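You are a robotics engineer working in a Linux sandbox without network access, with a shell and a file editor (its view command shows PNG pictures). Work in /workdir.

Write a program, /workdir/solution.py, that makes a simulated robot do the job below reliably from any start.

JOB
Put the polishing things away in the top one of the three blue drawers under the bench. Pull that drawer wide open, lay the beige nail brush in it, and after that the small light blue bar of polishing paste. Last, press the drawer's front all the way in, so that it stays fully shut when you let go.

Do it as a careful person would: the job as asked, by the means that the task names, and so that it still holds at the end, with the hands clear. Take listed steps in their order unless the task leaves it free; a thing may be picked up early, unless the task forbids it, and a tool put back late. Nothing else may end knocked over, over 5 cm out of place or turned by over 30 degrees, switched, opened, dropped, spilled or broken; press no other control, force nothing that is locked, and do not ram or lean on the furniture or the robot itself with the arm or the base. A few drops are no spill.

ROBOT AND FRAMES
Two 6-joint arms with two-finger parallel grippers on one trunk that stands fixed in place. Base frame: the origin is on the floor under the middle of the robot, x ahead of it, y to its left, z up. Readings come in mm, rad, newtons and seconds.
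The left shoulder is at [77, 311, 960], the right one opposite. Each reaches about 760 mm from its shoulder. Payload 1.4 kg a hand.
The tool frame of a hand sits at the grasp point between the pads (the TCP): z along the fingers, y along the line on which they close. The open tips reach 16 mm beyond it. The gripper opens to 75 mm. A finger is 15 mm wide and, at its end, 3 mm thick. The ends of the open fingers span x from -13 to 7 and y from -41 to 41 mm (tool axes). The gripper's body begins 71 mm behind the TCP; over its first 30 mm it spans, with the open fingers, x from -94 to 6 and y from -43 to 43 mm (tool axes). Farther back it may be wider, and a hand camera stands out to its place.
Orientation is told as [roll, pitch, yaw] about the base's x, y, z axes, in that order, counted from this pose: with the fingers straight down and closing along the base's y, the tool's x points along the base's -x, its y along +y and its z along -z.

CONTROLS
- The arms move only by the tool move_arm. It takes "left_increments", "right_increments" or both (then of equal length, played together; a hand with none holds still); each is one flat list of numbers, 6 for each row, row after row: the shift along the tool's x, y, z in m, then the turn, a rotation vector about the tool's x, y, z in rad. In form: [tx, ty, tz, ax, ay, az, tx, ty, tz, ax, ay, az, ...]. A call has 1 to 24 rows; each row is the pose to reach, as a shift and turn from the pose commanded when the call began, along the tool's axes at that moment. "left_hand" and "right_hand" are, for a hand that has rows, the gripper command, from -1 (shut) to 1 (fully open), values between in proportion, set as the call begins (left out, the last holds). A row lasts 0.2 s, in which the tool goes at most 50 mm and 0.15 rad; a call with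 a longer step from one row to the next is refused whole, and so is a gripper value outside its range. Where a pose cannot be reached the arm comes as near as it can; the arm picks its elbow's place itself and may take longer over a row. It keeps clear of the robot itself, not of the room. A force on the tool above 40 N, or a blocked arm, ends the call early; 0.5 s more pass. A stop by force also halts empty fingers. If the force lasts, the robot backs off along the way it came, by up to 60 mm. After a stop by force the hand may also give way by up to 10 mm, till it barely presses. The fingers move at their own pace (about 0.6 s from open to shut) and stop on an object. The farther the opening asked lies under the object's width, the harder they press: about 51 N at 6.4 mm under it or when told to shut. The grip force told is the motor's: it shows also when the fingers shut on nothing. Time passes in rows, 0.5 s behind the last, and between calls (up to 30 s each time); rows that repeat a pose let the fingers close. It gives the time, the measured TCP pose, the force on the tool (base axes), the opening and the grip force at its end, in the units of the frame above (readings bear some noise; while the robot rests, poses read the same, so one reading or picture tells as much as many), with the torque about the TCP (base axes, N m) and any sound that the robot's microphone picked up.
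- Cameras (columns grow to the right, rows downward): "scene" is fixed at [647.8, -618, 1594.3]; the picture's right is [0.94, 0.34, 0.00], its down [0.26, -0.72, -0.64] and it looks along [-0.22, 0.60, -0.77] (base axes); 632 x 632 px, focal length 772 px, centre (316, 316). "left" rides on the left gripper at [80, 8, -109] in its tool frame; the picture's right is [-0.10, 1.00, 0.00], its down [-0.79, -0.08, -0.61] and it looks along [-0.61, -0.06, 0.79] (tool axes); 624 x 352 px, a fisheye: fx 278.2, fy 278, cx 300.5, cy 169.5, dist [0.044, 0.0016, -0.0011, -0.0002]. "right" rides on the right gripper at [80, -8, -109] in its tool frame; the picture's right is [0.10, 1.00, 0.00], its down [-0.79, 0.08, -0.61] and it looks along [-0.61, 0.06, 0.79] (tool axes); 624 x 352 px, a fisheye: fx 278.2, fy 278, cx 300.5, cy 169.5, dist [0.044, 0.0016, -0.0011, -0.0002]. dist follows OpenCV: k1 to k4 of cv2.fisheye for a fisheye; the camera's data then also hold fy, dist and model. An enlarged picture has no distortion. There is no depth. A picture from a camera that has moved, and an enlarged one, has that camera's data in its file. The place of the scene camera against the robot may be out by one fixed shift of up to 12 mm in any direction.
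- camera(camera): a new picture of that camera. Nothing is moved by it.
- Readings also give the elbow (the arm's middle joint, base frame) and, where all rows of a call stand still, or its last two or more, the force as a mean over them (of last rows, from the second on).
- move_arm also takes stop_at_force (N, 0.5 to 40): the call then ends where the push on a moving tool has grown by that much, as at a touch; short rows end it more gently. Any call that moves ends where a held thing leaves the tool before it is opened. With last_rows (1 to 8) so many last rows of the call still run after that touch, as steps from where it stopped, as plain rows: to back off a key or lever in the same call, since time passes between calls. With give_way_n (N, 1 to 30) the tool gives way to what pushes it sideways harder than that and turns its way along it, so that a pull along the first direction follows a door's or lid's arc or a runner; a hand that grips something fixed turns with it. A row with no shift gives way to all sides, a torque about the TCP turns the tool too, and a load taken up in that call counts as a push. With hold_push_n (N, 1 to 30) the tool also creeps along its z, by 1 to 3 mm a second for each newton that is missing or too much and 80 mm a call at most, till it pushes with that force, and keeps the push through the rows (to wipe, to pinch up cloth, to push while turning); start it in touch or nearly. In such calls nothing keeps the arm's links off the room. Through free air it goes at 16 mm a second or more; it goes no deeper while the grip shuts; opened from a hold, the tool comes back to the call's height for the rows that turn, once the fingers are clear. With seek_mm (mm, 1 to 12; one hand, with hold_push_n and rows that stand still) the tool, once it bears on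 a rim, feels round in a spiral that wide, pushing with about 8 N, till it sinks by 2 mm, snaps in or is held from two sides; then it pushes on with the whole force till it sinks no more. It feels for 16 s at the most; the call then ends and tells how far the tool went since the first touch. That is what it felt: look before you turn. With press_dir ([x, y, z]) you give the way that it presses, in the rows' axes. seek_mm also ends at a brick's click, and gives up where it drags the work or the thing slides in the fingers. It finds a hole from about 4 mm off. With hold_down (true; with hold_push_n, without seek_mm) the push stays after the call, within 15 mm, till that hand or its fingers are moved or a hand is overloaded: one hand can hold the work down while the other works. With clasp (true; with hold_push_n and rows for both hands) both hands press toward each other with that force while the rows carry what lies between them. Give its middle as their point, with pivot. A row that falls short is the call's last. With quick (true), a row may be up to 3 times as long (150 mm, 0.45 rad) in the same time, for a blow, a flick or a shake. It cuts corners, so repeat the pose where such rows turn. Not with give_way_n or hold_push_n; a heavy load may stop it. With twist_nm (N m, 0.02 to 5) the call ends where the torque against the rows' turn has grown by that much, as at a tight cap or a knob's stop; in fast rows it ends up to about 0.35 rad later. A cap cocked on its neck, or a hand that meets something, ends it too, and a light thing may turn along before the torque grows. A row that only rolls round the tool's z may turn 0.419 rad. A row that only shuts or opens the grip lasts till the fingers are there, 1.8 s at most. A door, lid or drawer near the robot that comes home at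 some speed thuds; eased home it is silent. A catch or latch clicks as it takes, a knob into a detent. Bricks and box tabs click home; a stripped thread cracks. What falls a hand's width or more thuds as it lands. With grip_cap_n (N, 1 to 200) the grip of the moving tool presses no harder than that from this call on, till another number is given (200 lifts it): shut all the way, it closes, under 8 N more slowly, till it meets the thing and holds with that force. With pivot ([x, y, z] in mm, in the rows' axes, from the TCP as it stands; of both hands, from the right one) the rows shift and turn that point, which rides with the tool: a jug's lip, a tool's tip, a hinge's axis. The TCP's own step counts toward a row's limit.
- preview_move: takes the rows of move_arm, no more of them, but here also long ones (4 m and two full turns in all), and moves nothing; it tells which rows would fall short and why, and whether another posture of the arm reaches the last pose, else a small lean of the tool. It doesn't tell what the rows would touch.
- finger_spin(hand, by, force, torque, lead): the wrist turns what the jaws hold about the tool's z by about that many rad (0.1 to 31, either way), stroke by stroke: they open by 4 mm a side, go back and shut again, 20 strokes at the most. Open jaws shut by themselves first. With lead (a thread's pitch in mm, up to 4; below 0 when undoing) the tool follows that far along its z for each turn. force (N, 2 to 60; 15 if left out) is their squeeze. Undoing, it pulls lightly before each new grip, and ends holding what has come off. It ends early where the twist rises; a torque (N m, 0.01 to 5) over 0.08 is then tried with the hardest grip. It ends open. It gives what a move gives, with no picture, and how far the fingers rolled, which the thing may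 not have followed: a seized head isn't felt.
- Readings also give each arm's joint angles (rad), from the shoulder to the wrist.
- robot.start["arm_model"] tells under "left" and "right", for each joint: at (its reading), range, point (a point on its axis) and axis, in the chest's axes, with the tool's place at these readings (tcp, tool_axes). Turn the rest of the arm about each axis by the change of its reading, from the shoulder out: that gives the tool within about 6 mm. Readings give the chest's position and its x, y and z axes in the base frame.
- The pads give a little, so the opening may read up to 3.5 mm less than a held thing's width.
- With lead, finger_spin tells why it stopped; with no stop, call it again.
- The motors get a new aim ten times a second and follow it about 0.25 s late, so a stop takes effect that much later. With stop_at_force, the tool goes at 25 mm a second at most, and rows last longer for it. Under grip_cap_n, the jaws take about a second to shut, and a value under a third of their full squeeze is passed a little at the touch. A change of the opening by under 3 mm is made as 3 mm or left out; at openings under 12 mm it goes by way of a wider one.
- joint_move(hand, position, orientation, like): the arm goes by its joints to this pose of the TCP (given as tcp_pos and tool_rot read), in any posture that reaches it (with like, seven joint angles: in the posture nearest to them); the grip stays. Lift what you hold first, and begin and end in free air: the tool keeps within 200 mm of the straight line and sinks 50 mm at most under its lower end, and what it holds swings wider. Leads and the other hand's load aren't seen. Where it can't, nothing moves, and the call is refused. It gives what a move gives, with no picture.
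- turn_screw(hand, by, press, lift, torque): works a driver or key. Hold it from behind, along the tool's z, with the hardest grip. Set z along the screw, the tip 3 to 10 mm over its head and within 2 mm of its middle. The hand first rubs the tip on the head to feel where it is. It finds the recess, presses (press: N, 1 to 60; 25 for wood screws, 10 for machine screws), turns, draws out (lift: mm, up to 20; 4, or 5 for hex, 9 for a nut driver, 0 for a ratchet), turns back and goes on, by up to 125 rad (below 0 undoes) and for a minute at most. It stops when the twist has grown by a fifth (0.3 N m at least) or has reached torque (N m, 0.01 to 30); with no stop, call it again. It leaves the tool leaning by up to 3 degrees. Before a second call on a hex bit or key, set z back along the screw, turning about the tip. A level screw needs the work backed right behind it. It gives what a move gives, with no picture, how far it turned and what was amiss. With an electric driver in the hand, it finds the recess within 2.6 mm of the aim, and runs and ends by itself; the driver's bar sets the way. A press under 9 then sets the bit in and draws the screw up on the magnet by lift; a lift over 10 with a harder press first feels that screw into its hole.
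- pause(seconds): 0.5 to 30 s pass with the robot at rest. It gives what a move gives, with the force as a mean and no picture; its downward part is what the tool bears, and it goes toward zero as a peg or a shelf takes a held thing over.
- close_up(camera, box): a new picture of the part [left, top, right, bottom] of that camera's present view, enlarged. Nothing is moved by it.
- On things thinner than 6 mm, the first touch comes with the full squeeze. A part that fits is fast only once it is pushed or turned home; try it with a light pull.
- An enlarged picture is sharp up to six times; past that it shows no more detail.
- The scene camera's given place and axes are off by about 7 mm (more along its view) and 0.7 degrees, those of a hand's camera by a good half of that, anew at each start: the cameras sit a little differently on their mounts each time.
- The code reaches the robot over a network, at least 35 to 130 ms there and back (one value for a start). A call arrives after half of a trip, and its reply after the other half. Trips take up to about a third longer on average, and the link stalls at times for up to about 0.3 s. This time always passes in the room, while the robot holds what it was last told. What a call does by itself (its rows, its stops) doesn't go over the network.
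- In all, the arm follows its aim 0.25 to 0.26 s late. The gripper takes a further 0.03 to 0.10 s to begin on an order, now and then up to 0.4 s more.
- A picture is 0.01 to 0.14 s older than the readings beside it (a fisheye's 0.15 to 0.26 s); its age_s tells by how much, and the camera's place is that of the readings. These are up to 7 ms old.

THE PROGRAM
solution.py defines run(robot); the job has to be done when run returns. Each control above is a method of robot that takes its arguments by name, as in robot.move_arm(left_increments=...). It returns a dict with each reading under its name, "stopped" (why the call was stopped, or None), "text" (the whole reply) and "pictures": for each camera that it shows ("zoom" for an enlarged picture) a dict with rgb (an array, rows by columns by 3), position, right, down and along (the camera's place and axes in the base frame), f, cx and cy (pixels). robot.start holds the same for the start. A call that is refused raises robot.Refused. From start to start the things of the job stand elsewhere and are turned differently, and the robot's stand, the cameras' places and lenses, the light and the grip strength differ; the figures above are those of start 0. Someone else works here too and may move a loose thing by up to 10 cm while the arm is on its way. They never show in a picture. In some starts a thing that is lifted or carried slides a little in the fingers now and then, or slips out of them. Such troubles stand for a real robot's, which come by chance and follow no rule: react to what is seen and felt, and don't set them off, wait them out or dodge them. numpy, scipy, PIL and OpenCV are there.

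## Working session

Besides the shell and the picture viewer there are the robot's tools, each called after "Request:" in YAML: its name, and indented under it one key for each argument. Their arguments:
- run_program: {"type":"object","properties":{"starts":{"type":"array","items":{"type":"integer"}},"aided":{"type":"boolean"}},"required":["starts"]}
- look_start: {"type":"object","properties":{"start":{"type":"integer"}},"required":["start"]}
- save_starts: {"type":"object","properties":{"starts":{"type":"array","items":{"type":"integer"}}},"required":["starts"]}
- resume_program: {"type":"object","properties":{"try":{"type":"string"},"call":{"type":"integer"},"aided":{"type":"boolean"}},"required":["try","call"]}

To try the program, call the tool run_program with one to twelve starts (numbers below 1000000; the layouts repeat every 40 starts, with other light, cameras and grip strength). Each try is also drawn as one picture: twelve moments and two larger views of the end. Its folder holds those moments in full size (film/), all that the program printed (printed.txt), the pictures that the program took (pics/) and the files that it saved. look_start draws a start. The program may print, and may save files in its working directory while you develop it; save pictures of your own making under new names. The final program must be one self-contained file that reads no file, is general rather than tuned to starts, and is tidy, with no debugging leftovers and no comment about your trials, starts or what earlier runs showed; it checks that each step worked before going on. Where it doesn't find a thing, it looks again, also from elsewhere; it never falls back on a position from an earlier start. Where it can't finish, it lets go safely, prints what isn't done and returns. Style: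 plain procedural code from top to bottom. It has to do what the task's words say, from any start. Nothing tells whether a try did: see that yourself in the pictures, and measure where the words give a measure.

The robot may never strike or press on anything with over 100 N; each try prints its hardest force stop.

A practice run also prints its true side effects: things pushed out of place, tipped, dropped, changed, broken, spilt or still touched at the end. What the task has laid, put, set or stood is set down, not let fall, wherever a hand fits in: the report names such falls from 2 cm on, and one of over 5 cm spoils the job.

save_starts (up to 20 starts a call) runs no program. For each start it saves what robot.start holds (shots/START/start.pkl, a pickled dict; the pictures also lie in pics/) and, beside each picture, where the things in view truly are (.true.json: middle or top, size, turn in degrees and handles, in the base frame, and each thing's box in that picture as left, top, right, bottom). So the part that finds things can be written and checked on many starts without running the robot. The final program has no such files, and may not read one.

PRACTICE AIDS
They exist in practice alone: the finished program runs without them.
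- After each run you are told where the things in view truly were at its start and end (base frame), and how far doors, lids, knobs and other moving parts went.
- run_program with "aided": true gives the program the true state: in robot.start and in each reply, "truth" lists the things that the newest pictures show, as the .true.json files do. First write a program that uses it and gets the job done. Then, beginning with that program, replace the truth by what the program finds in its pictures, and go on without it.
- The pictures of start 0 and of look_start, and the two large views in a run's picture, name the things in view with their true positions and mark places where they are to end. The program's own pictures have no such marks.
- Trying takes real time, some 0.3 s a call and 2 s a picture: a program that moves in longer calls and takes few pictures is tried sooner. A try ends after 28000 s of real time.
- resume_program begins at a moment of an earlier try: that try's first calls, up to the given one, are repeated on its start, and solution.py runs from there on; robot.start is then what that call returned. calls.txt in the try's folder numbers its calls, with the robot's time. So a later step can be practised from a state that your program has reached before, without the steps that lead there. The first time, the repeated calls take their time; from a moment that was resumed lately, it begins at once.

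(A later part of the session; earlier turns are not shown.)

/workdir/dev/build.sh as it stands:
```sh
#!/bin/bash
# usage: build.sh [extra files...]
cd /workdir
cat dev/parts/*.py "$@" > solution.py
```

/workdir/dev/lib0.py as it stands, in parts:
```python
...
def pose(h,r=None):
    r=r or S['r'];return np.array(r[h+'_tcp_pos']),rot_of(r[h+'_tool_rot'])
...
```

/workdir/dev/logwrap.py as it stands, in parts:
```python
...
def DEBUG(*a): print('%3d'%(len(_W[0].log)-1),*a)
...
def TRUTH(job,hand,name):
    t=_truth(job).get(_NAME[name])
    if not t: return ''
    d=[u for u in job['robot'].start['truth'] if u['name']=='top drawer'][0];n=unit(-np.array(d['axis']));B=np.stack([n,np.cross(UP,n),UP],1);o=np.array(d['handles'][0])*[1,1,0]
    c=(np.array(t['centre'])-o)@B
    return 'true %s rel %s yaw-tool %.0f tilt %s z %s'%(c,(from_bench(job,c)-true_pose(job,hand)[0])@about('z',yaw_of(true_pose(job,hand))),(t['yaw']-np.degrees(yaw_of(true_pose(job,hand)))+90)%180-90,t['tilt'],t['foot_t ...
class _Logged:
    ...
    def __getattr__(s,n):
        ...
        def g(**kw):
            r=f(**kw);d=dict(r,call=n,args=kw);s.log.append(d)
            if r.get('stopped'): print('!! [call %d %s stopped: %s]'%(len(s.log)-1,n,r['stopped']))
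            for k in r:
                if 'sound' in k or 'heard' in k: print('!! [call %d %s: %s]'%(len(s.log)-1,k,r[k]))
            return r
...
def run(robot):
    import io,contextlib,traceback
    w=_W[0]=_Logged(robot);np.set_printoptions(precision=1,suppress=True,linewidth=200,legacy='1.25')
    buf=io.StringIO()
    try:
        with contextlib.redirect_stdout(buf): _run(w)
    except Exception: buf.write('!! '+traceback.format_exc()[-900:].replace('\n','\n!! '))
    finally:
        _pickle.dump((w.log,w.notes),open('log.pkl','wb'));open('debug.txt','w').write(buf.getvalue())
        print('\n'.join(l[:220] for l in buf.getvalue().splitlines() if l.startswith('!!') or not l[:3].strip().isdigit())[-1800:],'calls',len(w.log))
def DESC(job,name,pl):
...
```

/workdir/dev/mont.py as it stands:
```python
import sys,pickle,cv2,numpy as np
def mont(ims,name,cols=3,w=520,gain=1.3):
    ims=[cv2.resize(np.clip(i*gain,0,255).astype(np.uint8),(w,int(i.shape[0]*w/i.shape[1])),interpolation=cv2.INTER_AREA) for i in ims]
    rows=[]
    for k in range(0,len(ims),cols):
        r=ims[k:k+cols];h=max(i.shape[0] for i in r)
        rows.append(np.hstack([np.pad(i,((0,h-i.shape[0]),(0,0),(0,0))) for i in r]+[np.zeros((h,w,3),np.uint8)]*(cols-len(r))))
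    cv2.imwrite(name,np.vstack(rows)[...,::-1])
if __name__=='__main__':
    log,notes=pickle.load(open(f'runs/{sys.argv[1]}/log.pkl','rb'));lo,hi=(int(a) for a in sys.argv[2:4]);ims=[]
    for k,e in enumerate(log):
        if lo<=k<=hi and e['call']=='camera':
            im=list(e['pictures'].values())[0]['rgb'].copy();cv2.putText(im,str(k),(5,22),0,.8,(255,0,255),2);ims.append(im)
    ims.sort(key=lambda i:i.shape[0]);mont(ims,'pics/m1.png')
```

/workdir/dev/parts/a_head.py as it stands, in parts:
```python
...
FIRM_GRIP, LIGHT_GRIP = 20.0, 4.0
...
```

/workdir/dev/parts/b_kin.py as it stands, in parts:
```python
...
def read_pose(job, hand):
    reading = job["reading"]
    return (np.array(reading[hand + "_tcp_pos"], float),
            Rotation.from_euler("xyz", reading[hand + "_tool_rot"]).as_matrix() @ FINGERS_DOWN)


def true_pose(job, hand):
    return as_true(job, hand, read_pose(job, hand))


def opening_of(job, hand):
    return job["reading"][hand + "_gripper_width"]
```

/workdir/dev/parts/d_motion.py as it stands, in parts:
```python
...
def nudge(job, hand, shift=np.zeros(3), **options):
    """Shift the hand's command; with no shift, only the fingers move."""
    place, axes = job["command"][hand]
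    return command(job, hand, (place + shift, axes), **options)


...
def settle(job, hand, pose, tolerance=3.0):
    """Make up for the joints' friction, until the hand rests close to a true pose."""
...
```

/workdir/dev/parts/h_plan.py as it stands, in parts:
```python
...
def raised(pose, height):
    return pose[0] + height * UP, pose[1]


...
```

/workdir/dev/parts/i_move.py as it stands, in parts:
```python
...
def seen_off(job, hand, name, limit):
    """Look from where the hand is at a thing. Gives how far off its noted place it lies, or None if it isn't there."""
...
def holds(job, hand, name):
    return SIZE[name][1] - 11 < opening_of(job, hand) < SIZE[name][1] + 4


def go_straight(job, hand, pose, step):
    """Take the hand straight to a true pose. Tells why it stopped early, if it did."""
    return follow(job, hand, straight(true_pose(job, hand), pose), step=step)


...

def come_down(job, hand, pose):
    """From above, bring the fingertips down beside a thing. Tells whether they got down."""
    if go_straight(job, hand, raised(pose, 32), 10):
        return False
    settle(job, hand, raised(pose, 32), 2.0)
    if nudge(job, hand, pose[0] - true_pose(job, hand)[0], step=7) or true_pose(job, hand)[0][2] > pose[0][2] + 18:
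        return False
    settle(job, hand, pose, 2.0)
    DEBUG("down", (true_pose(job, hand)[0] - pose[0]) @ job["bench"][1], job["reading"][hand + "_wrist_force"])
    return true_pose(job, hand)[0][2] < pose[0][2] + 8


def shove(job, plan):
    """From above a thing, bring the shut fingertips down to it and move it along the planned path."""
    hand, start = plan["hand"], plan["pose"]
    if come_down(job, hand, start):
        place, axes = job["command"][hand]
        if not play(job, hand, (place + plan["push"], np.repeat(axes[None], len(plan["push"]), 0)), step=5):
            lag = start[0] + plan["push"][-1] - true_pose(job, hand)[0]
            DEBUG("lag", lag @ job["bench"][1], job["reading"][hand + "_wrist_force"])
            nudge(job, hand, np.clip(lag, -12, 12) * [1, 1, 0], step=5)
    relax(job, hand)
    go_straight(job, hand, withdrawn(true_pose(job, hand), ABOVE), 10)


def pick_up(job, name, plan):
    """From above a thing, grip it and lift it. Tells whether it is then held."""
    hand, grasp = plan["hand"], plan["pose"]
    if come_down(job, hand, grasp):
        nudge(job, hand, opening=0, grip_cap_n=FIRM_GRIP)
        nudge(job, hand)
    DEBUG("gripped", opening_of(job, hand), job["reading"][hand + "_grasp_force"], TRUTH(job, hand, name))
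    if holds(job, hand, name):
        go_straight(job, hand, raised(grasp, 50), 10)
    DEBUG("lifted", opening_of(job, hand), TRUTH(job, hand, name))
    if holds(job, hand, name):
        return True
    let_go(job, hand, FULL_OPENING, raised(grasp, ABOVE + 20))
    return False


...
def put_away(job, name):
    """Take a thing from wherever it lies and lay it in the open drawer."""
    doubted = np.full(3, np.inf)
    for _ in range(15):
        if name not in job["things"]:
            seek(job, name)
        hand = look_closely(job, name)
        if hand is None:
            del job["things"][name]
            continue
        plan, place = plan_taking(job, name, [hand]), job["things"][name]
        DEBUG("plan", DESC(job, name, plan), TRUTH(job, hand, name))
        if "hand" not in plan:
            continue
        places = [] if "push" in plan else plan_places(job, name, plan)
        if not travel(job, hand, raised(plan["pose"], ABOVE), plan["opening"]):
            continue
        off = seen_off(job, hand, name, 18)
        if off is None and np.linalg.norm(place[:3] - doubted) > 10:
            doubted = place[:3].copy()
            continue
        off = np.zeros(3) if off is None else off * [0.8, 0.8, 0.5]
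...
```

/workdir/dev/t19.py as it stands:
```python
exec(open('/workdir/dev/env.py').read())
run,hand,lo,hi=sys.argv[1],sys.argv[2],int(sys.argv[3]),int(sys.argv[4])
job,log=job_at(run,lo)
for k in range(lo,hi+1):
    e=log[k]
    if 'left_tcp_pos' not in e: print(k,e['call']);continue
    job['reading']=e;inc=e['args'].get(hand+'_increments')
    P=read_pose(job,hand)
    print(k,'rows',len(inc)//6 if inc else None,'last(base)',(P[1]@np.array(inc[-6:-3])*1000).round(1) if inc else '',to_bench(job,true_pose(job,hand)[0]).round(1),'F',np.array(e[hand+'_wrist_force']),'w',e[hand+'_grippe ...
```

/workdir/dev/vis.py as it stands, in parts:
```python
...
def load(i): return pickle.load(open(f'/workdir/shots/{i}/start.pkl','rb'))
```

View /workdir/pics/m1.png

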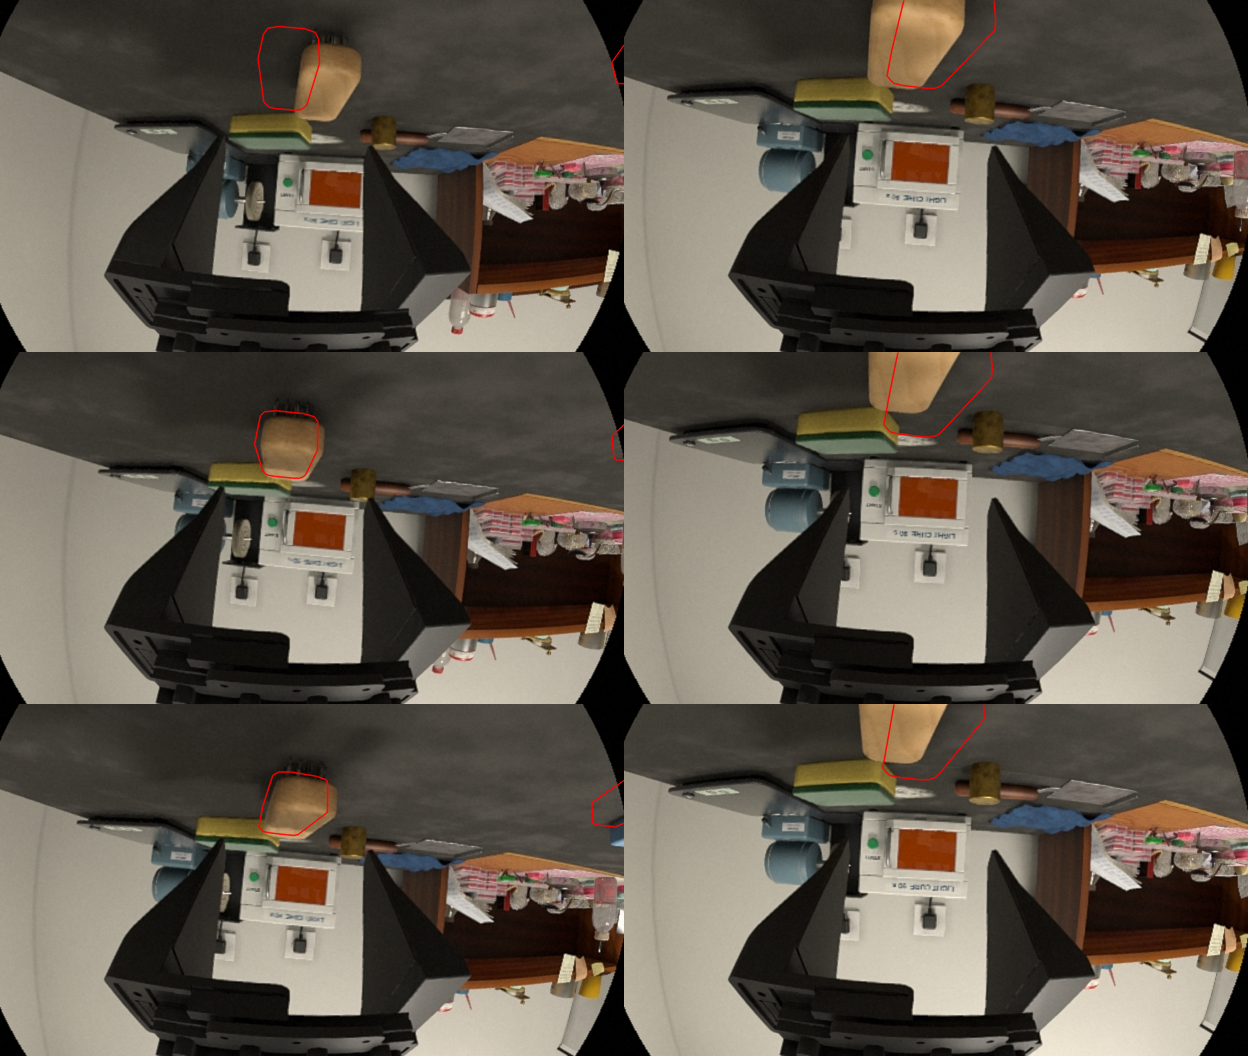

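```bash
cd /workdir; python3 - <<'E'
p='dev/parts/i_move.py';s=open(p).read()
i=s.index('def come_down');j=s.index('def shove(')
s=s[:i]+'''def come_down(job, hand, pose):
    """From just above, bring the fingertips down beside a thing. Tells whether they got down."""
    def height():
        return true_pose(job, hand)[0][2] - pose[0][2]

    settle(job, hand, raised(pose, np.clip(height(), 26, 34)), 2.0)
    for _ in range(3):
        if height() > 9:
            if nudge(job, hand, pose[0] - true_pose(job, hand)[0], step=7) or job["reading"][hand + "_wrist_force"][2] > 13:
                DEBUG("!! landed", height(), job["reading"][hand + "_wrist_force"])
                return False
    settle(job, hand, pose, 2.0)
    DEBUG("down", (true_pose(job, hand)[0] - pose[0]) @ job["bench"][1], job["reading"][hand + "_wrist_force"])
    return height() < 8


'''+s[j:]
s=s.replace('''            continue
        off = seen_off(job, hand, name, 18)
''','''            continue
        go_straight(job, hand, raised(plan["pose"], 42), 10)
        DEBUG("above", (true_pose(job, hand)[0] - plan["pose"][0]) @ job["bench"][1])
        off = seen_off(job, hand, name, 18)
''')
s=s.replace('''    DEBUG("lifted", opening_of(job, hand), TRUTH(job, hand, name))
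    if holds(job, hand, name):
        return True
''','''    DEBUG("lifted", opening_of(job, hand), TRUTH(job, hand, name))
    if holds(job, hand, name):
        return True
    DEBUG("!! not held", opening_of(job, hand), TRUTH(job, hand, name))
''')
open(p,'w').write(s)
p='dev/logwrap.py';s=open(p).read()
s=s.replace("if l.startswith('!!') or not","if '!!' in l[:7] or not").replace("if 'sound' in k or 'heard' in k: print","if ('sound' in k or 'heard' in k) and (r[k]!='thud' or r['left_gripper_width']>5 and r['right_gripper_width']>5): print")
open(p,'w').write(s)
E
dev/build.sh dev/logwrap.py; python3 -c "import solution"
```

```text
(no output)
```

Request:
run_program:
  starts: [40,41,42,43,44,45,46,47,48,49,50,51]
  aided: true

```text
start 40: the program ran to its end; ended at 206 s after 115 calls; force stops 0; side effects: none; picture: runs/012_start40/film.png
truly, at the start (base frame, mm): top drawer middle [771.0, 114.0, 612.0], slid to 0.0 (shut 0.0, open 320.0); nail brush middle [675.0, 105.0, 797.0], turned -119.0 degrees; polishing paste bar middle [419.0, 258.0, 789.0], turned -64.0 degrees; torch head middle [361.0, 746.0, 917.0], turned -65.0 degrees; alcohol torch middle [361.0, 746.0, 844.0], turned -65.0 degrees; wax stick middle [520.0, 723.0, 785.0], turned -72.0 degrees; wax spatula middle [498.0, 753.0, 790.0], turned -85.0 degrees; wax stick middle [533.0, 731.0, 786.0], turned -75.0 degrees; lower wax rim middle [363.0, 841.0, 805.0], turned 7.0 degrees; lower jaw cast middle [362.0, 846.0, 792.0], turned 7.0 degrees; spirit lamp middle [451.0, 826.0, 802.0], turned -45.0 degrees
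truly, at the end (base frame, mm): top drawer middle [771.0, 114.0, 612.0], slid to -0.0 (shut 0.0, open 320.0); nail brush middle [863.0, 158.0, 596.0], turned -121.0 degrees; polishing paste bar middle [803.0, 61.0, 588.0], turned 150.0 degrees; torch head middle [361.0, 746.0, 917.0], turned -65.0 degrees; alcohol torch middle [361.0, 746.0, 844.0], turned -65.0 degrees; lower wax rim middle [363.0, 841.0, 805.0], turned 7.0 degrees; wax stick middle [520.0, 723.0, 785.0], turned -72.0 degrees; wax spatula middle [498.0, 753.0, 790.0], turned -85.0 degrees
truly, parts that move: top drawer slides from 0 (shut) to 320 (open) mm: 0 at the start, 0 to 320 on the way, -0 at the end; middle drawer slides from 0 (shut) to 320 (open) mm: 0 at the start, 0 to 0 on the way, 0 at the end; kitchen scale tare button slides from 0 (shut) to 2 (open) mm: -0 at the start, -0 to -0 on the way, -0 at the end; curing box door turns from 0 (shut) to 115 (open) degrees: 0 at the start, 0 to 0 on the way, 0 at the end; start button slides from 0 (shut) to 3 (open) mm: -0 at the start, -0 to -0 on the way, -0 at the end
The nail brush and the polishing paste are in the top drawer, and it is shut. calls 116

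start 41: the program ran to its end; ended at 223 s after 131 calls; force stops 0; side effects: none; picture: runs/012_start41/film.png
truly, at the start (base frame, mm): top drawer middle [876.0, -65.0, 612.0], slid to 0.0 (shut 0.0, open 320.0); nail brush middle [736.0, 57.0, 797.0], turned -84.0 degrees; polishing paste bar middle [775.0, 225.0, 789.0], turned -40.0 degrees
truly, at the end (base frame, mm): top drawer middle [876.0, -65.0, 612.0], slid to -0.0 (shut 0.0, open 320.0); drawer top top [910.0, -65.0, 579.0], turned -90.0 degrees; polishing paste bar middle [835.0, -96.0, 588.0], turned -76.0 degrees
truly, parts that move: top drawer slides from 0 (shut) to 320 (open) mm: 0 at the start, 0 to 317.2 on the way, -0 at the end; middle drawer slides from 0 (shut) to 320 (open) mm: 0 at the start, 0 to 0 on the way, 0 at the end; kitchen scale tare button slides from 0 (shut) to 2 (open) mm: -0 at the start, -0 to -0 on the way, -0 at the end; curing box door turns from 0 (shut) to 115 (open) degrees: 0 at the start, 0 to 0 on the way, 0 at the end
The nail brush and the polishing paste are in the top drawer, and it is shut. calls 132

start 42: the program ran to its end; ended at 216 s after 130 calls; force stops 0; side effects: none; picture: runs/012_start42/film.png
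truly, at the start (base frame, mm): top drawer middle [826.0, -65.0, 612.0], slid to 0.0 (shut 0.0, open 320.0); nail brush middle [685.0, 54.0, 797.0], turned 83.0 degrees; polishing paste bar middle [665.0, 157.0, 789.0], turned -94.0 degrees
truly, at the end (base frame, mm): top drawer middle [826.0, -65.0, 612.0], slid to -0.0 (shut 0.0, open 320.0); nail brush middle [936.0, 4.0, 596.0], turned 177.0 degrees; drawer top top [860.0, -65.0, 579.0], turned -90.0 degrees; polishing paste bar middle [790.0, -116.0, 588.0], turned -76.0 degrees
truly, parts that move: top drawer slides from 0 (shut) to 320 (open) mm: 0 at the start, 0 to 313.1 on the way, -0 at the end; middle drawer slides from 0 (shut) to 320 (open) mm: 0 at the start, 0 to 0 on the way, 0 at the end; kitchen scale tare button slides from 0 (shut) to 2 (open) mm: -0 at the start, -0 to -0 on the way, -0 at the end; curing box door turns from 0 (shut) to 115 (open) degrees: 0 at the start, 0 to 0 on the way, 0 at the end
The nail brush and the polishing paste are in the top drawer, and it is shut. calls 131

start 43: the program ran to its end; ended at 199 s after 112 calls; force stops 0; side effects: none; picture: runs/012_start43/film.png
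truly, at the start (base frame, mm): top drawer middle [771.0, 114.0, 612.0], slid to 0.0 (shut 0.0, open 320.0); nail brush middle [583.0, 86.0, 797.0], turned -91.0 degrees; polishing paste bar middle [478.0, 296.0, 789.0], turned 67.0 degrees
truly, at the end (base frame, mm): top drawer middle [771.0, 114.0, 612.0], slid to -0.0 (shut 0.0, open 320.0); nail brush middle [774.0, 53.0, 596.0], turned 135.0 degrees; polishing paste bar middle [854.0, 104.0, 588.0], turned 1.0 degrees; alcohol torch middle [361.0, 746.0, 844.0], turned -65.0 degrees
truly, parts that move: top drawer slides from 0 (shut) to 320 (open) mm: 0 at the start, 0 to 320 on the way, -0 at the end; middle drawer slides from 0 (shut) to 320 (open) mm: 0 at the start, 0 to 0 on the way, 0 at the end; kitchen scale tare button slides from 0 (shut) to 2 (open) mm: -0 at the start, -0 to -0 on the way, -0 at the end; tooth box lid turns from 0 (shut) to 170 (open) degrees: -0 at the start, -0 to -0 on the way, -0 at the end; tooth box lid turns from 0 (shut) to 170 (open) degrees: -0 at the start, -0 to -0 on the way, -0 at the end; tooth box lid turns from 0 (shut) to 170 (open) degrees: -0 at the start, -0 to -0 on the way, -0 at the end
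The nail brush and the polishing paste are in the top drawer, and it is shut. calls 113

start 44: the program ran to its end; ended at 203 s after 111 calls; force stops 0; side effects: none; picture: runs/012_start44/film.png
truly, at the start (base frame, mm): top drawer middle [771.0, 114.0, 612.0], slid to 0.0 (shut 0.0, open 320.0); nail brush middle [634.0, 40.0, 797.0], turned 8.0 degrees; polishing paste bar middle [567.0, 211.0, 789.0], turned 83.0 degrees
truly, at the end (base frame, mm): top drawer middle [771.0, 114.0, 612.0], slid to -0.0 (shut 0.0, open 320.0); nail brush middle [860.0, 142.0, 596.0], turned 60.0 degrees; polishing paste bar middle [779.0, 42.0, 588.0], turned -59.0 degrees; torch head middle [361.0, 746.0, 917.0], turned -65.0 degrees; alcohol torch middle [361.0, 746.0, 844.0], turned -65.0 degrees; lower wax rim middle [363.0, 841.0, 805.0], turned 7.0 degrees; lower jaw cast middle [363.0, 846.0, 792.0], turned 7.0 degrees; wax spatula middle [498.0, 753.0, 790.0], turned -85.0 degrees; wax stick middle [520.0, 723.0, 785.0], turned -72.0 degrees
truly, parts that move: top drawer slides from 0 (shut) to 320 (open) mm: 0 at the start, 0 to 320 on the way, -0 at the end; middle drawer slides from 0 (shut) to 320 (open) mm: 0 at the start, 0 to 0 on the way, 0 at the end; curing box door turns from 0 (shut) to 115 (open) degrees: 0 at the start, 0 to 0 on the way, 0 at the end
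The nail brush and the polishing paste are in the top drawer, and it is shut. calls 112

start 45: the program ran to its end; ended at 200 s after 112 calls; force stops 0; side effects: none; picture: runs/012_start45/film.png
truly, at the start (base frame, mm): top drawer middle [876.0, -65.0, 612.0], slid to 0.0 (shut 0.0, open 320.0); nail brush middle [745.0, -26.0, 797.0], turned -117.0 degrees; polishing paste bar middle [780.0, 137.0, 789.0], turned -18.0 degrees
truly, at the end (base frame, mm): top drawer middle [876.0, -65.0, 612.0], slid to -0.0 (shut 0.0, open 320.0); nail brush middle [975.0, -139.0, 596.0], turned 180.0 degrees; drawer top top [910.0, -65.0, 579.0], turned -90.0 degrees; polishing paste bar middle [834.0, -85.0, 588.0], turned -78.0 degrees
truly, parts that move: top drawer slides from 0 (shut) to 320 (open) mm: 0 at the start, 0 to 314 on the way, -0 at the end; middle drawer slides from 0 (shut) to 320 (open) mm: 0 at the start, 0 to 0 on the way, 0 at the end; kitchen scale tare button slides from 0 (shut) to 2 (open) mm: -0 at the start, -0 to -0 on the way, -0 at the end; curing box door turns from 0 (shut) to 115 (open) degrees: 0 at the start, 0 to 0 on the way, 0 at the end
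The nail brush and the polishing paste are in the top drawer, and it is shut. calls 113

start 46: the program ran to its end; ended at 197 s after 104 calls; force stops 0; side effects: none; picture: runs/012_start46/film.png
truly, at the start (base frame, mm): top drawer middle [771.0, 114.0, 612.0], slid to 0.0 (shut 0.0, open 320.0); nail brush middle [622.0, 218.0, 797.0], turned 2.0 degrees; polishing paste bar middle [665.0, 133.0, 789.0], turned -149.0 degrees; tall snuffing thimble middle [735.0, 297.0, 797.0], turned -45.0 degrees; hot rim plate middle [710.0, 379.0, 789.0], turned -42.0 degrees
truly, at the end (base frame, mm): top drawer middle [771.0, 114.0, 612.0], slid to -0.0 (shut 0.0, open 320.0); nail brush middle [763.0, 276.0, 596.0], turned 45.0 degrees; alcohol torch middle [361.0, 746.0, 844.0], turned -65.0 degrees; lower wax rim middle [363.0, 841.0, 805.0], turned 7.0 degrees
truly, parts that move: top drawer slides from 0 (shut) to 320 (open) mm: 0 at the start, 0 to 320 on the way, -0 at the end; middle drawer slides from 0 (shut) to 320 (open) mm: 0 at the start, 0 to 0 on the way, 0 at the end; curing box door turns from 0 (shut) to 115 (open) degrees: 0 at the start, 0 to 0 on the way, 0 at the end; tooth box lid turns from 0 (shut) to 170 (open) degrees: -0 at the start, -0 to -0 on the way, -0 at the end; start button slides from 0 (shut) to 3 (open) mm: -0 at the start, -0 to -0 on the way, -0 at the end
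The nail brush and the polishing paste are in the top drawer, and it is shut. calls 105

start 47: the program ran to its end; ended at 238 s after 139 calls; force stops 0; side effects: none; picture: runs/012_start47/film.png
truly, at the start (base frame, mm): top drawer middle [826.0, -15.0, 612.0], slid to 0.0 (shut 0.0, open 320.0); nail brush middle [697.0, 198.0, 797.0], turned -118.0 degrees; polishing paste bar middle [765.0, 156.0, 789.0], turned 81.0 degrees
truly, at the end (base frame, mm): top drawer middle [826.0, -15.0, 612.0], slid to -0.0 (shut 0.0, open 320.0)
truly, parts that move: top drawer slides from 0 (shut) to 320 (open) mm: 0 at the start, 0 to 312.5 on the way, -0 at the end; middle drawer slides from 0 (shut) to 320 (open) mm: 0 at the start, 0 to 0 on the way, 0 at the end; kitchen scale tare button slides from 0 (shut) to 2 (open) mm: -0 at the start, -0 to -0 on the way, -0 at the end; curing box door turns from 0 (shut) to 115 (open) degrees: 0 at the start, 0 to 0 on the way, 0 at the end; start button slides from 0 (shut) to 3 (open) mm: -0 at the start, -0 to -0 on the way, -0 at the end
The nail brush and the polishing paste are in the top drawer, and it is shut. calls 140

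start 48: the program ran to its end; ended at 202 s after 111 calls; force stops 0; side effects: none; picture: runs/012_start48/film.png
truly, at the start (base frame, mm): top drawer middle [771.0, 114.0, 612.0], slid to 0.0 (shut 0.0, open 320.0); nail brush middle [610.0, 57.0, 797.0], turned 39.0 degrees; polishing paste bar middle [530.0, 242.0, 789.0], turned -74.0 degrees; torch head middle [361.0, 746.0, 917.0], turned -65.0 degrees; alcohol torch middle [361.0, 746.0, 844.0], turned -65.0 degrees; wax stick middle [520.0, 723.0, 785.0], turned -72.0 degrees; wax spatula middle [498.0, 753.0, 790.0], turned -85.0 degrees; wax stick middle [533.0, 731.0, 786.0], turned -75.0 degrees; lower wax rim middle [363.0, 841.0, 805.0], turned 7.0 degrees; lower jaw cast middle [362.0, 846.0, 792.0], turned 7.0 degrees
truly, at the end (base frame, mm): top drawer middle [771.0, 114.0, 612.0], slid to -0.0 (shut 0.0, open 320.0); nail brush middle [876.0, 133.0, 596.0], turned 44.0 degrees; polishing paste bar middle [767.0, 279.0, 588.0], turned 44.0 degrees; torch head middle [361.0, 746.0, 917.0], turned -65.0 degrees; alcohol torch middle [361.0, 746.0, 844.0], turned -65.0 degrees; lower wax rim middle [363.0, 841.0, 805.0], turned 7.0 degrees; wax spatula middle [498.0, 753.0, 790.0], turned -85.0 degrees; wax stick middle [520.0, 723.0, 785.0], turned -72.0 degrees; lower jaw cast middle [362.0, 846.0, 792.0], turned 7.0 degrees
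truly, parts that move: top drawer slides from 0 (shut) to 320 (open) mm: 0 at the start, 0 to 320 on the way, -0 at the end; middle drawer slides from 0 (shut) to 320 (open) mm: 0 at the start, 0 to 0 on the way, 0 at the end; kitchen scale tare button slides from 0 (shut) to 2 (open) mm: -0 at the start, -0 to -0 on the way, -0 at the end; tooth box lid turns from 0 (shut) to 170 (open) degrees: -0 at the start, -0 to -0 on the way, -0 at the end; tooth box lid turns from 0 (shut) to 170 (open) degrees: -0 at the start, -0 to -0 on the way, -0 at the end; tooth box lid turns from 0 (shut) to 170 (open) degrees: -0 at the start, -0 to -0 on the way, -0 at the end; tooth box lid turns from 0 (shut) to 170 (open) degrees: -0 at the start, -0 to -0 on the way, -0 at the end
The nail brush and the polishing paste are in the top drawer, and it is shut. calls 112

start 49: the program ran to its end; ended at 194 s after 109 calls; force stops 0; side effects: none; picture: runs/012_start49/film.png
truly, at the start (base frame, mm): top drawer middle [776.0, -115.0, 612.0], slid to 0.0 (shut 0.0, open 320.0); nail brush middle [718.0, -81.0, 797.0], turned 168.0 degrees; polishing paste bar middle [670.0, 133.0, 789.0], turned 162.0 degrees
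truly, at the end (base frame, mm): top drawer middle [776.0, -115.0, 612.0], slid to -0.0 (shut 0.0, open 320.0)
truly, parts that move: top drawer slides from 0 (shut) to 320 (open) mm: 0 at the start, 0 to 313.4 on the way, -0 at the end; middle drawer slides from 0 (shut) to 320 (open) mm: 0 at the start, 0 to 0 on the way, 0 at the end; kitchen scale tare button slides from 0 (shut) to 2 (open) mm: -0 at the start, -0 to -0 on the way, -0 at the end; curing box door turns from 0 (shut) to 115 (open) degrees: 0 at the start, 0 to 0 on the way, 0 at the end; start button slides from 0 (shut) to 3 (open) mm: -0 at the start, -0 to -0 on the way, -0 at the end
The nail brush and the polishing paste are in the top drawer, and it is shut. calls 110

start 50: the program ran to its end; ended at 702 s after 306 calls; force stops 0; side effects: none; picture: runs/012_start50/film.png
truly, at the start (base frame, mm): top drawer middle [876.0, -65.0, 612.0], slid to 0.0 (shut 0.0, open 320.0); nail brush middle [732.0, -12.0, 797.0], turned -75.0 degrees; polishing paste bar middle [738.0, 123.0, 789.0], turned 104.0 degrees
truly, at the end (base frame, mm): top drawer middle [560.0, -65.0, 612.0], slid to 315.6 (shut 0.0, open 320.0); nail brush middle [752.0, 29.0, 798.0], turned 121.0 degrees; drawer top top [594.0, -65.0, 579.0], turned -90.0 degrees; polishing paste bar middle [738.0, 123.0, 789.0], turned 104.0 degrees
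truly, parts that move: top drawer slides from 0 (shut) to 320 (open) mm: 0 at the start, 0 to 315.6 on the way, 315.6 at the end; middle drawer slides from 0 (shut) to 320 (open) mm: 0 at the start, 0 to 0 on the way, 0 at the end; kitchen scale tare button slides from 0 (shut) to 2 (open) mm: -0 at the start, -0 to -0 on the way, -0 at the end; start button slides from 0 (shut) to 3 (open) mm: -0 at the start, -0 to -0 on the way, -0 at the end; tooth box lid turns from 0 (shut) to 170 (open) degrees: -0 at the start, -0 to -0 on the way, -0 at the end
!! [call 76 move_arm stopped: stopped in row 6 (right hand): the held thing left the tool; the commanded pose is now the measured one]
 76 !! slipped 0.0 [  2.   36.1 896.6] true [ 54.  94. 798.] rel [ 77.6   5.5 -98.6] yaw-tool 77 tilt 90 z [780.0, 816.0]
Stopped: the nail brush could not be put in the drawer. Not done: lay the nail brush in it; lay the polishing paste in it; press it shut. calls 307

start 51: the program ran to its end; ended at 206 s after 111 calls; force stops 0; side effects: none; picture: runs/012_start51/film.png
truly, at the start (base frame, mm): top drawer middle [826.0, -65.0, 612.0], slid to 0.0 (shut 0.0, open 320.0); nail brush middle [746.0, 18.0, 797.0], turned 2.0 degrees; polishing paste bar middle [714.0, 233.0, 789.0], turned -4.0 degrees
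truly, at the end (base frame, mm): top drawer middle [826.0, -65.0, 612.0], slid to -0.0 (shut 0.0, open 320.0); nail brush middle [915.0, -125.0, 596.0], turned 14.0 degrees; drawer top top [860.0, -65.0, 579.0], turned -90.0 degrees; polishing paste bar middle [802.0, -118.0, 588.0], turned -74.0 degrees
truly, parts that move: top drawer slides from 0 (shut) to 320 (open) mm: 0 at the start, 0 to 318.4 on the way, -0 at the end; middle drawer slides from 0 (shut) to 320 (open) mm: 0 at the start, 0 to 0 on the way, 0 at the end; kitchen scale tare button slides from 0 (shut) to 2 (open) mm: -0 at the start, -0 to -0 on the way, -0 at the end; curing box door turns from 0 (shut) to 115 (open) degrees: 0 at the start, 0 to 0 on the way, 0 at the end; start button slides from 0 (shut) to 3 (open) mm: -0 at the start, -0 to -0 on the way, -0 at the end
The nail brush and the polishing paste are in the top drawer, and it is shut. calls 112
```

```bash
cd /workdir; awk '$1>=30 && $1<=125' runs/012_start50/debug.txt | grep -vE "places|locate|579.0 \[|bar  780" | cut -c1-190; python3 dev/t19.py 012_start50 right 72 77; python3 - <<'E'
import pickle
log,_=pickle.load(open('/workdir/runs/012_start50/log.pkl','rb'))
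print(log[76]['text'][:1200]); print([t for t in log[80]['truth'] if 'brush' in t['name']])
print([k for k,e in enumerate(log) if e['call']=='camera'])
E
```

```text
 32 find scene nail 780.0 [99.1 47.6 46.5] [ 35.   28.8 781.3] [105.]
 34 find right nail 780.0 [99.9 65.1 63.3] [ 37.6  55.8 781.7] [106.8]
 34 plan PUSH right cost 12.9 [ 29.  -1.   0. -36.   0.  79.   0.] at [ 38.  56. 782.] 107 true [ 34.  53. 797.] rel [ 69.9  16.1 -75.3] yaw-tool 82 tilt 0 z [780.0, 814.0]
 36 above [ 1.8 -0.4 49.6]
 37 still 0.44 [-0.6  0.8  2.7] [-1.2]
 39 find right nail 780.0 [99.8 60.8 55.9] [ 36.4  53.4 782. ] [106.9]
 39 plan PUSH right cost 12.5 [ 29.  -1.   0. -36.   0.  79.   0.] at [ 36.  53. 782.] 107 true [ 34.  53. 797.] rel [ 57.1 -10.4 -75.4] yaw-tool 80 tilt 0 z [780.0, 814.0]
 41 above [ 1.9  1.1 54.5]
 42 still 0.53 [5.6 3.3 0.6] [-3.6]
 47 down [-0.8  0.3  0.7] [-5.5, -3.6, 2.7]
 48 lag [-0.4 -3.2 -6.2] [-15.6, -7.7, 6.4]
 51 pushed true [ 62.  56. 797.] rel [ 40.6 -39.8 -32.7] yaw-tool 49 tilt 0 z [780.0, 814.0]
 53 find right nail 780.0 [100.   60.8  46.1] [ 69.   59.6 781.6] [75.6]
 53 plan right cost 15.2 lean 80 skew -32 along -38 slack 4 at [ 69.  60. 782.] 76 true [ 62.  56. 797.] rel [ 63.5  -4.4 -79.4] yaw-tool 35 tilt 0 z [780.0, 814.0]
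 55 above [-1.4  0.9 43.6]
 56 still 0.29 [-7.  -9.1  1.8] [2.3]
 58 find right nail 780.0 [54.6 53.2 42.1] [122.4  94.4 780.9] [135.5]
 60 find right nail 780.0 [100.   54.7  46.8] [ 66.7  60.5 780.4] [74.6]
 60 plan right cost 13.0 lean 76 skew -32 along -38 slack 4 at [ 67.  61. 780.] 75 true [ 62.  56. 797.] rel [ 159.6   -5.8 -121.5] yaw-tool 26 tilt 0 z [780.0, 814.0]
 62 above [ 2.3 -3.9 47.9]
 63 still 0.57 [-0.2 -3.4  4.1] [-0.]
 72 down [-0.8  0.1 -2.5] [6.5, 1.5, -2.7]
 74 gripped 34.6 18.0 true [ 76.  57. 798.] rel [39.6 13.4  1.5] yaw-tool 15 tilt 4 z [780.0, 816.0]
 75 lifted 34.6 true [ 75.  56. 831.] rel [40.6 10.7  0.7] yaw-tool 15 tilt 5 z [811.0, 850.0]
 75 way True
 76 !! slipped 0.0 [  2.   36.1 896.6] true [ 54.  94. 798.] rel [ 77.6   5.5 -98.6] yaw-tool 77 tilt 90 z [780.0, 816.0]
 78 find scene nail 780.0 [56.2 41.5 25.9] [ 54.3  75.  779.6] [122.8]
 80 find left nail 780.0 [59.2 56.7 49.8] [244.7 402.2 783.7] [90.5]
 83 find right nail 780.0 [57.9 51.5 49.5] [ 59.   97.2 780.4] [128.7]
 86 find left nail 780.0 [56.4 50.5 41. ] [ 43.7 107.3 782.8] [124.2]
 90 find right nail 780.0 [73.3 66.2 47.7] [238.7 458.3 782.1] [103.7]
 94 find left nail 780.0 [57.5 53.  43.5] [242.6 434.1 781.3] [82.9]
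 96 find left nail 780.0 [46.5 41.5 26.1] [259.1 420.4 780.8] [91.]
 98 find left nail 780.0 [55.4 41.7 29.2] [259.6 441.4 780.4] [86.9]
100 find scene nail 780.0 [56.7 41.8 25.3] [ 54.4  75.  779.7] [122.7]
102 find left nail 780.0 [58.5 53.6 42. ] [ 55.2  97.9 780.6] [127.9]
105 find right nail 780.0 [57.1 53.  47.1] [ 57.4  96.  781.1] [128.2]
108 find left nail 780.0 [57.4 55.8 35.9] [254.2 471.5 782.6] [91.9]
112 find right nail 780.0 [68.4 66.9 48.6] [246.  458.2 781.9] [107.9]
116 find left nail 780.0 [50.  40.8 33.3] [259.5 491.2 783.7] [95.7]
118 find left nail 780.0 [50.5 35.5 33. ] [260.1 434.7 780.4] [88.5]
120 find left nail 780.0 [54.8 47.5 31.7] [256.7 439.5 780.5] [88.1]
122 find scene nail 780.0 [56.1 40.6 35.2] [ 54.1  74.9 780.1] [122.1]
124 find left nail 780.0 [58.1 56.9 48.5] [243.9 403.  784.9] [93.]
72 rows 1 last(base) [0.5 0.3 2.7] [ 55.7  21.3 797. ] F [ 6.5  1.5 -2.7] w 74.5 spare 13 {} 
73 rows 1 last(base) [0. 0. 0.] [ 55.8  20.8 796.7] F [6.7 1.3 0.4] w 34.6 spare 13 {'grip_cap_n': 20.0, 'right_hand': -1.0} 
74 rows 1 last(base) [0. 0. 0.] [ 55.9  20.3 796.5] F [-2.   0.1 -0.5] w 34.6 spare 13 {} 
75 rows 6 last(base) [ 3.7 -0.2 55.5] [ 52.3  20.7 830.3] F [ 5.3  1.  -2.3] w 34.6 spare 16 {} 
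76 rows 24 last(base) [-141.7 -103.1 -161.5] [  2.   36.1 896.6] F [ 3.4  2.8 -0.7] w 0.0 spare 46 {} stopped in row 6 (right hand): the held thing left the tool; the commanded pose is now the measured one
77 rows 24 last(base) [-99.5 125.2 686.3] [-496.2 -425.7 1009.8] F [ 4.1 -3.8  2.9] w 0.0 spare 19 {} 
clock: 133.6
left_tcp_pos: [214.3, 451.5, 1003.9]
left_tool_rot: [-0.014, 0.028, 0.9]
left_wrist_force: [-0.1, -0.2, 0.4]
left_moment: [0.0, -0.03, -0.01]
left_gripper_width: 75.0
left_grasp_force: 0.1
left_joint angles: [-0.808, -0.019, 0.0, 1.754, 1.433, 1.555, 0.093]
left_elbow: [70.0, 310.9, 1224.2]
right_tcp_pos: [696.6, -22.8, 910.2]
right_tool_rot: [-0.483, -1.22, 1.23]
right_wrist_force: [3.4, 2.8, -0.7]
right_moment: [-0.01, 0.08, 0.02]
right_gripper_width: 0.0
right_grasp_force: 0.0
right_joint angles: [0.344, 1.012, 0.0, 1.094, -0.204, 1.213, -0.29]
right_elbow: [290.1, -217.8, 1100.1]
right joints allow a turn about the tool's z of: [2.269, -1.745]
chest position: [-0.0, 0.0, 959.7]
chest axes: [[1.0, 0.0, 0.0], [0.0, 1.0, 0.0], [0.0, 0.0, 1.0]]
stopped in row 6 (right hand): the held thing left the tool; the commanded pose is now the measured one
[{'name': 'nail brush', 'centre': [752.0, 29.0, 798.0], 'size': [95.0, 36.0, 34.0], 'yaw': 121.0, 'tilt': 90, 'foot_top_z': [780.0, 816.0]}]
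[1, 5, 7, 9, 12, 14, 16, 18, 28, 30, 32, 34, 37, 39, 42, 53, 56, 58, 60, 63, 78, 80, 83, 86, 90, 94, 96, 98, 100, 102, 105, 108, 112, 116, 118, 120, 122, 124, 127, 130, 134, 138, 140, 142, 144, 146, 149, 152, 156, 160, 162, 164, 166, 168, 171, 174, 178, 182, 184, 186, 188, 190, 193, 196, 200, 204, 206, 208, 210, 212, 215, 218, 222, 226, 228, 230, 232, 234, 237, 240, 244, 248, 250, 252, 254, 256, 259, 262, 266, 270, 273, 275, 277, 279, 281, 283, 286, 289, 293, 297, 299, 301]
```

View /workdir/runs/012_start50/film.png

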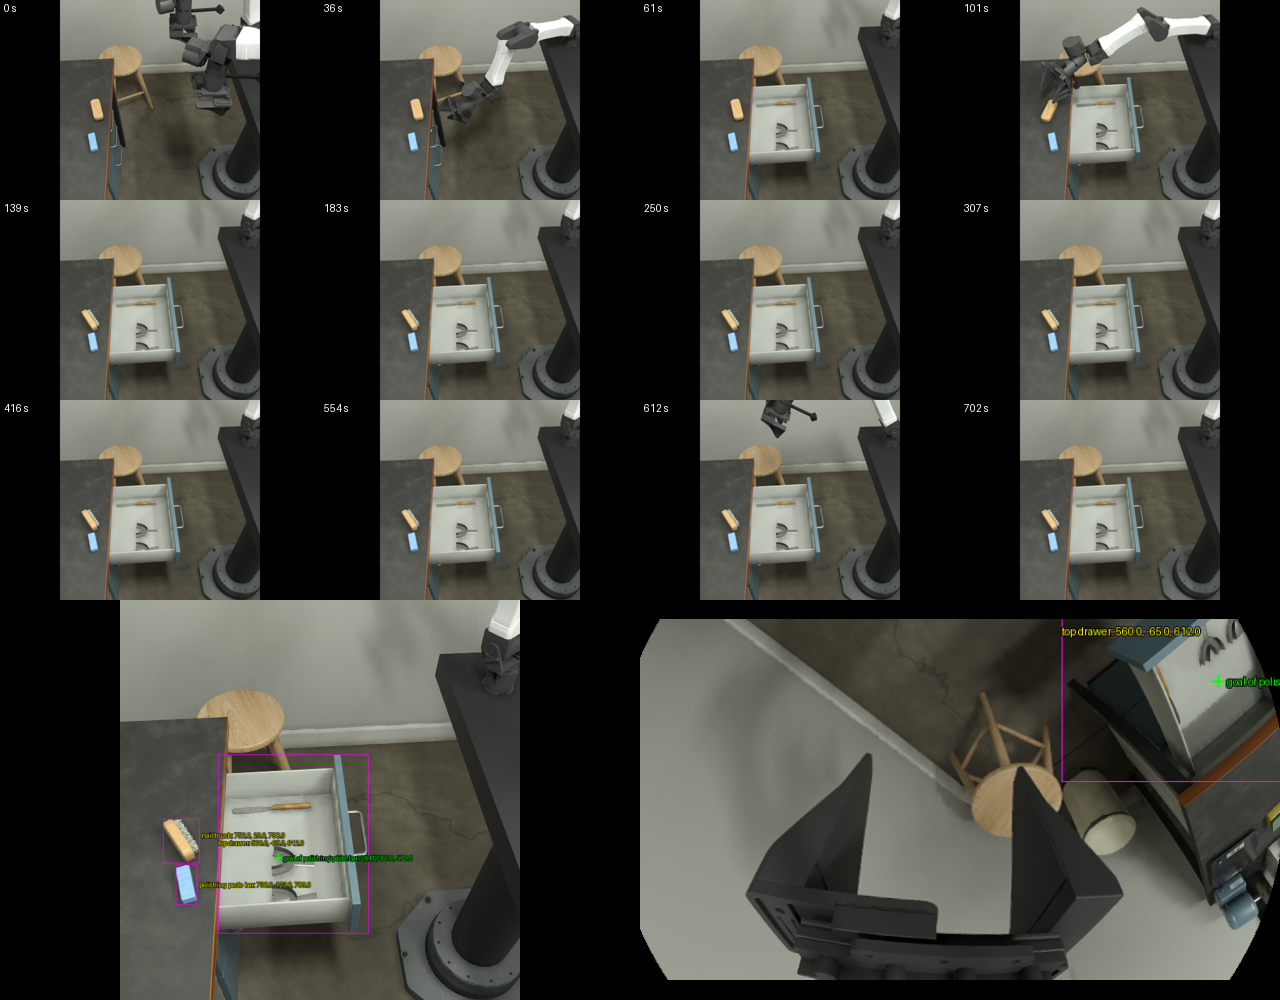

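```bash
cd /workdir; cat > dev/t21.py <<'E'
exec(open('/workdir/dev/env.py').read())
# thing centre in the (read) tool frame while it is held firmly
for run in sorted(sum([glob.glob('runs/%s_start*'%a) for a in sys.argv[1:]],[])):
    log,notes=pickle.load(open(run+'/log.pkl','rb'));out=[];cur=None
    for k,e in enumerate(log):
        if 'left_tcp_pos' not in e: continue
        if e['args'].get('grip_cap_n')==FIRM_GRIP: cur=dict(hand='left' if 'left_increments' in e['args'] else 'right',c=[],k=k);out.append(cur)
        if e['args'].get('grip_cap_n')==LIGHT_GRIP: cur=None
        if cur:
            w=e[cur['hand']+'_gripper_width']
            if w<10: cur=None;continue
            t=[t for t in e.get('truth',[]) if t['name']==('nail brush' if w>30 else 'polishing paste bar')]
            P=read_pose({'reading':e},cur['hand'])
            if t: cur['c'].append((np.array(t[0]['centre'])-P[0])@P[1]);cur['w']=w;cur['f']=e[cur['hand']+'_grasp_force']
    print(run[5:],' | '.join('w%.0f f%.0f n%d d%s'%(c['w'],c['f'],len(c['c']),(c['c'][-1]-c['c'][min(2,len(c['c'])-1)]).round()) for c in out if c['c']))
E
python3 dev/t21.py 008 009 011 012
```

```text
008_start1 w75 f0 n25 d[ 210. -417.   -2.] | w47 f0 n33 d[  82. -851.  442.]
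008_start10 w75 f0 n25 d[ 169. -338.   36.] | w75 f0 n39 d[  29. -836.  436.]
008_start13 
008_start14 w75 f0 n23 d[-136.  -91.  232.] | w47 f0 n29 d[-196. -564.  400.]
008_start19 w58 f0 n24 d[  6. 521. 401.] | w47 f0 n34 d[ -14. -954.  411.]
008_start2 w58 f0 n30 d[ 17. 530. 413.] | w47 f0 n30 d[  81. -935.  400.]
009_start1 w36 f20 n8 d[-4.  2. -5.] | w25 f20 n8 d[ 1.  7. -4.]
009_start13 w36 f16 n11 d[-1.  0.  2.] | w25 f16 n7 d[ 5.  4. -3.]
009_start2 w36 f16 n8 d[-2. -2.  1.] | w25 f16 n7 d[ 2.  4. -2.]
009_start7 w37 f17 n8 d[ 5. -1.  2.]
011_start11 w36 f18 n9 d[-0.  1. -3.] | w25 f20 n8 d[2. 6. 0.]
011_start12 w36 f18 n8 d[ 3.  2. -5.] | w25 f16 n8 d[-3. -0.  3.]
011_start15 w36 f16 n7 d[-3.  1. -1.] | w25 f17 n8 d[ 1.  6. -3.]
011_start16 w36 f16 n8 d[-4. -4. -2.] | w25 f16 n8 d[ 1. -2.  9.]
011_start17 w36 f17 n8 d[ 6. 11. -0.] | w25 f17 n8 d[1. 9. 5.]
011_start18 w36 f20 n8 d[-2. -2. -5.] | w25 f20 n8 d[ 3.  2. -1.]
011_start3 w36 f16 n8 d[-2. -0. -3.] | w25 f16 n8 d[-1. -2.  2.]
011_start4 w36 f17 n7 d[ 0.  3. -4.] | w25 f16 n8 d[-16.   3.   3.]
011_start5 w36 f17 n8 d[-0. -4. -5.] | w25 f17 n7 d[ 5.  1. -2.]
011_start6 w36 f20 n8 d[-19.   1.   3.] | w25 f20 n8 d[-3. -4. -2.]
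011_start8 w36 f20 n8 d[-1. -0. -5.] | w25 f20 n8 d[-7. 10.  1.]
012_start40 w36 f18 n8 d[-4. -1. -3.] | w24 f18 n8 d[-11.   3.  -3.]
012_start41 w36 f19 n8 d[-4. -1. -5.] | w25 f20 n8 d[-1.  6. -3.]
012_start42 w36 f17 n8 d[ 1.  1. -2.] | w25 f17 n7 d[ 2.  3. -2.]
012_start43 w36 f16 n8 d[-2. -2. -3.] | w24 f17 n8 d[-7.  0. -1.]
012_start44 w36 f17 n8 d[-2.  7. -6.] | w25 f17 n8 d[-20.  -7.  -0.]
012_start45 w36 f16 n7 d[-1. -1. -2.] | w24 f16 n8 d[ 4.  2. -3.]
012_start46 w36 f19 n8 d[-13.   3.   0.] | w25 f20 n8 d[ 0. -2. -2.]
012_start47 w36 f16 n8 d[ 7. -3.  2.] | w25 f16 n7 d[2. 3. 1.]
012_start48 w36 f20 n8 d[-2. -2. -5.] | w25 f20 n9 d[-8.  6. -2.]
012_start49 w36 f17 n8 d[-8. 10. -1.] | w25 f16 n8 d[-4. -1. -7.]
012_start50 w35 f17 n3 d[0. 0. 0.]
012_start51 w36 f19 n8 d[2. 3. 2.] | w25 f19 n8 d[ 3.  6. -3.]
```

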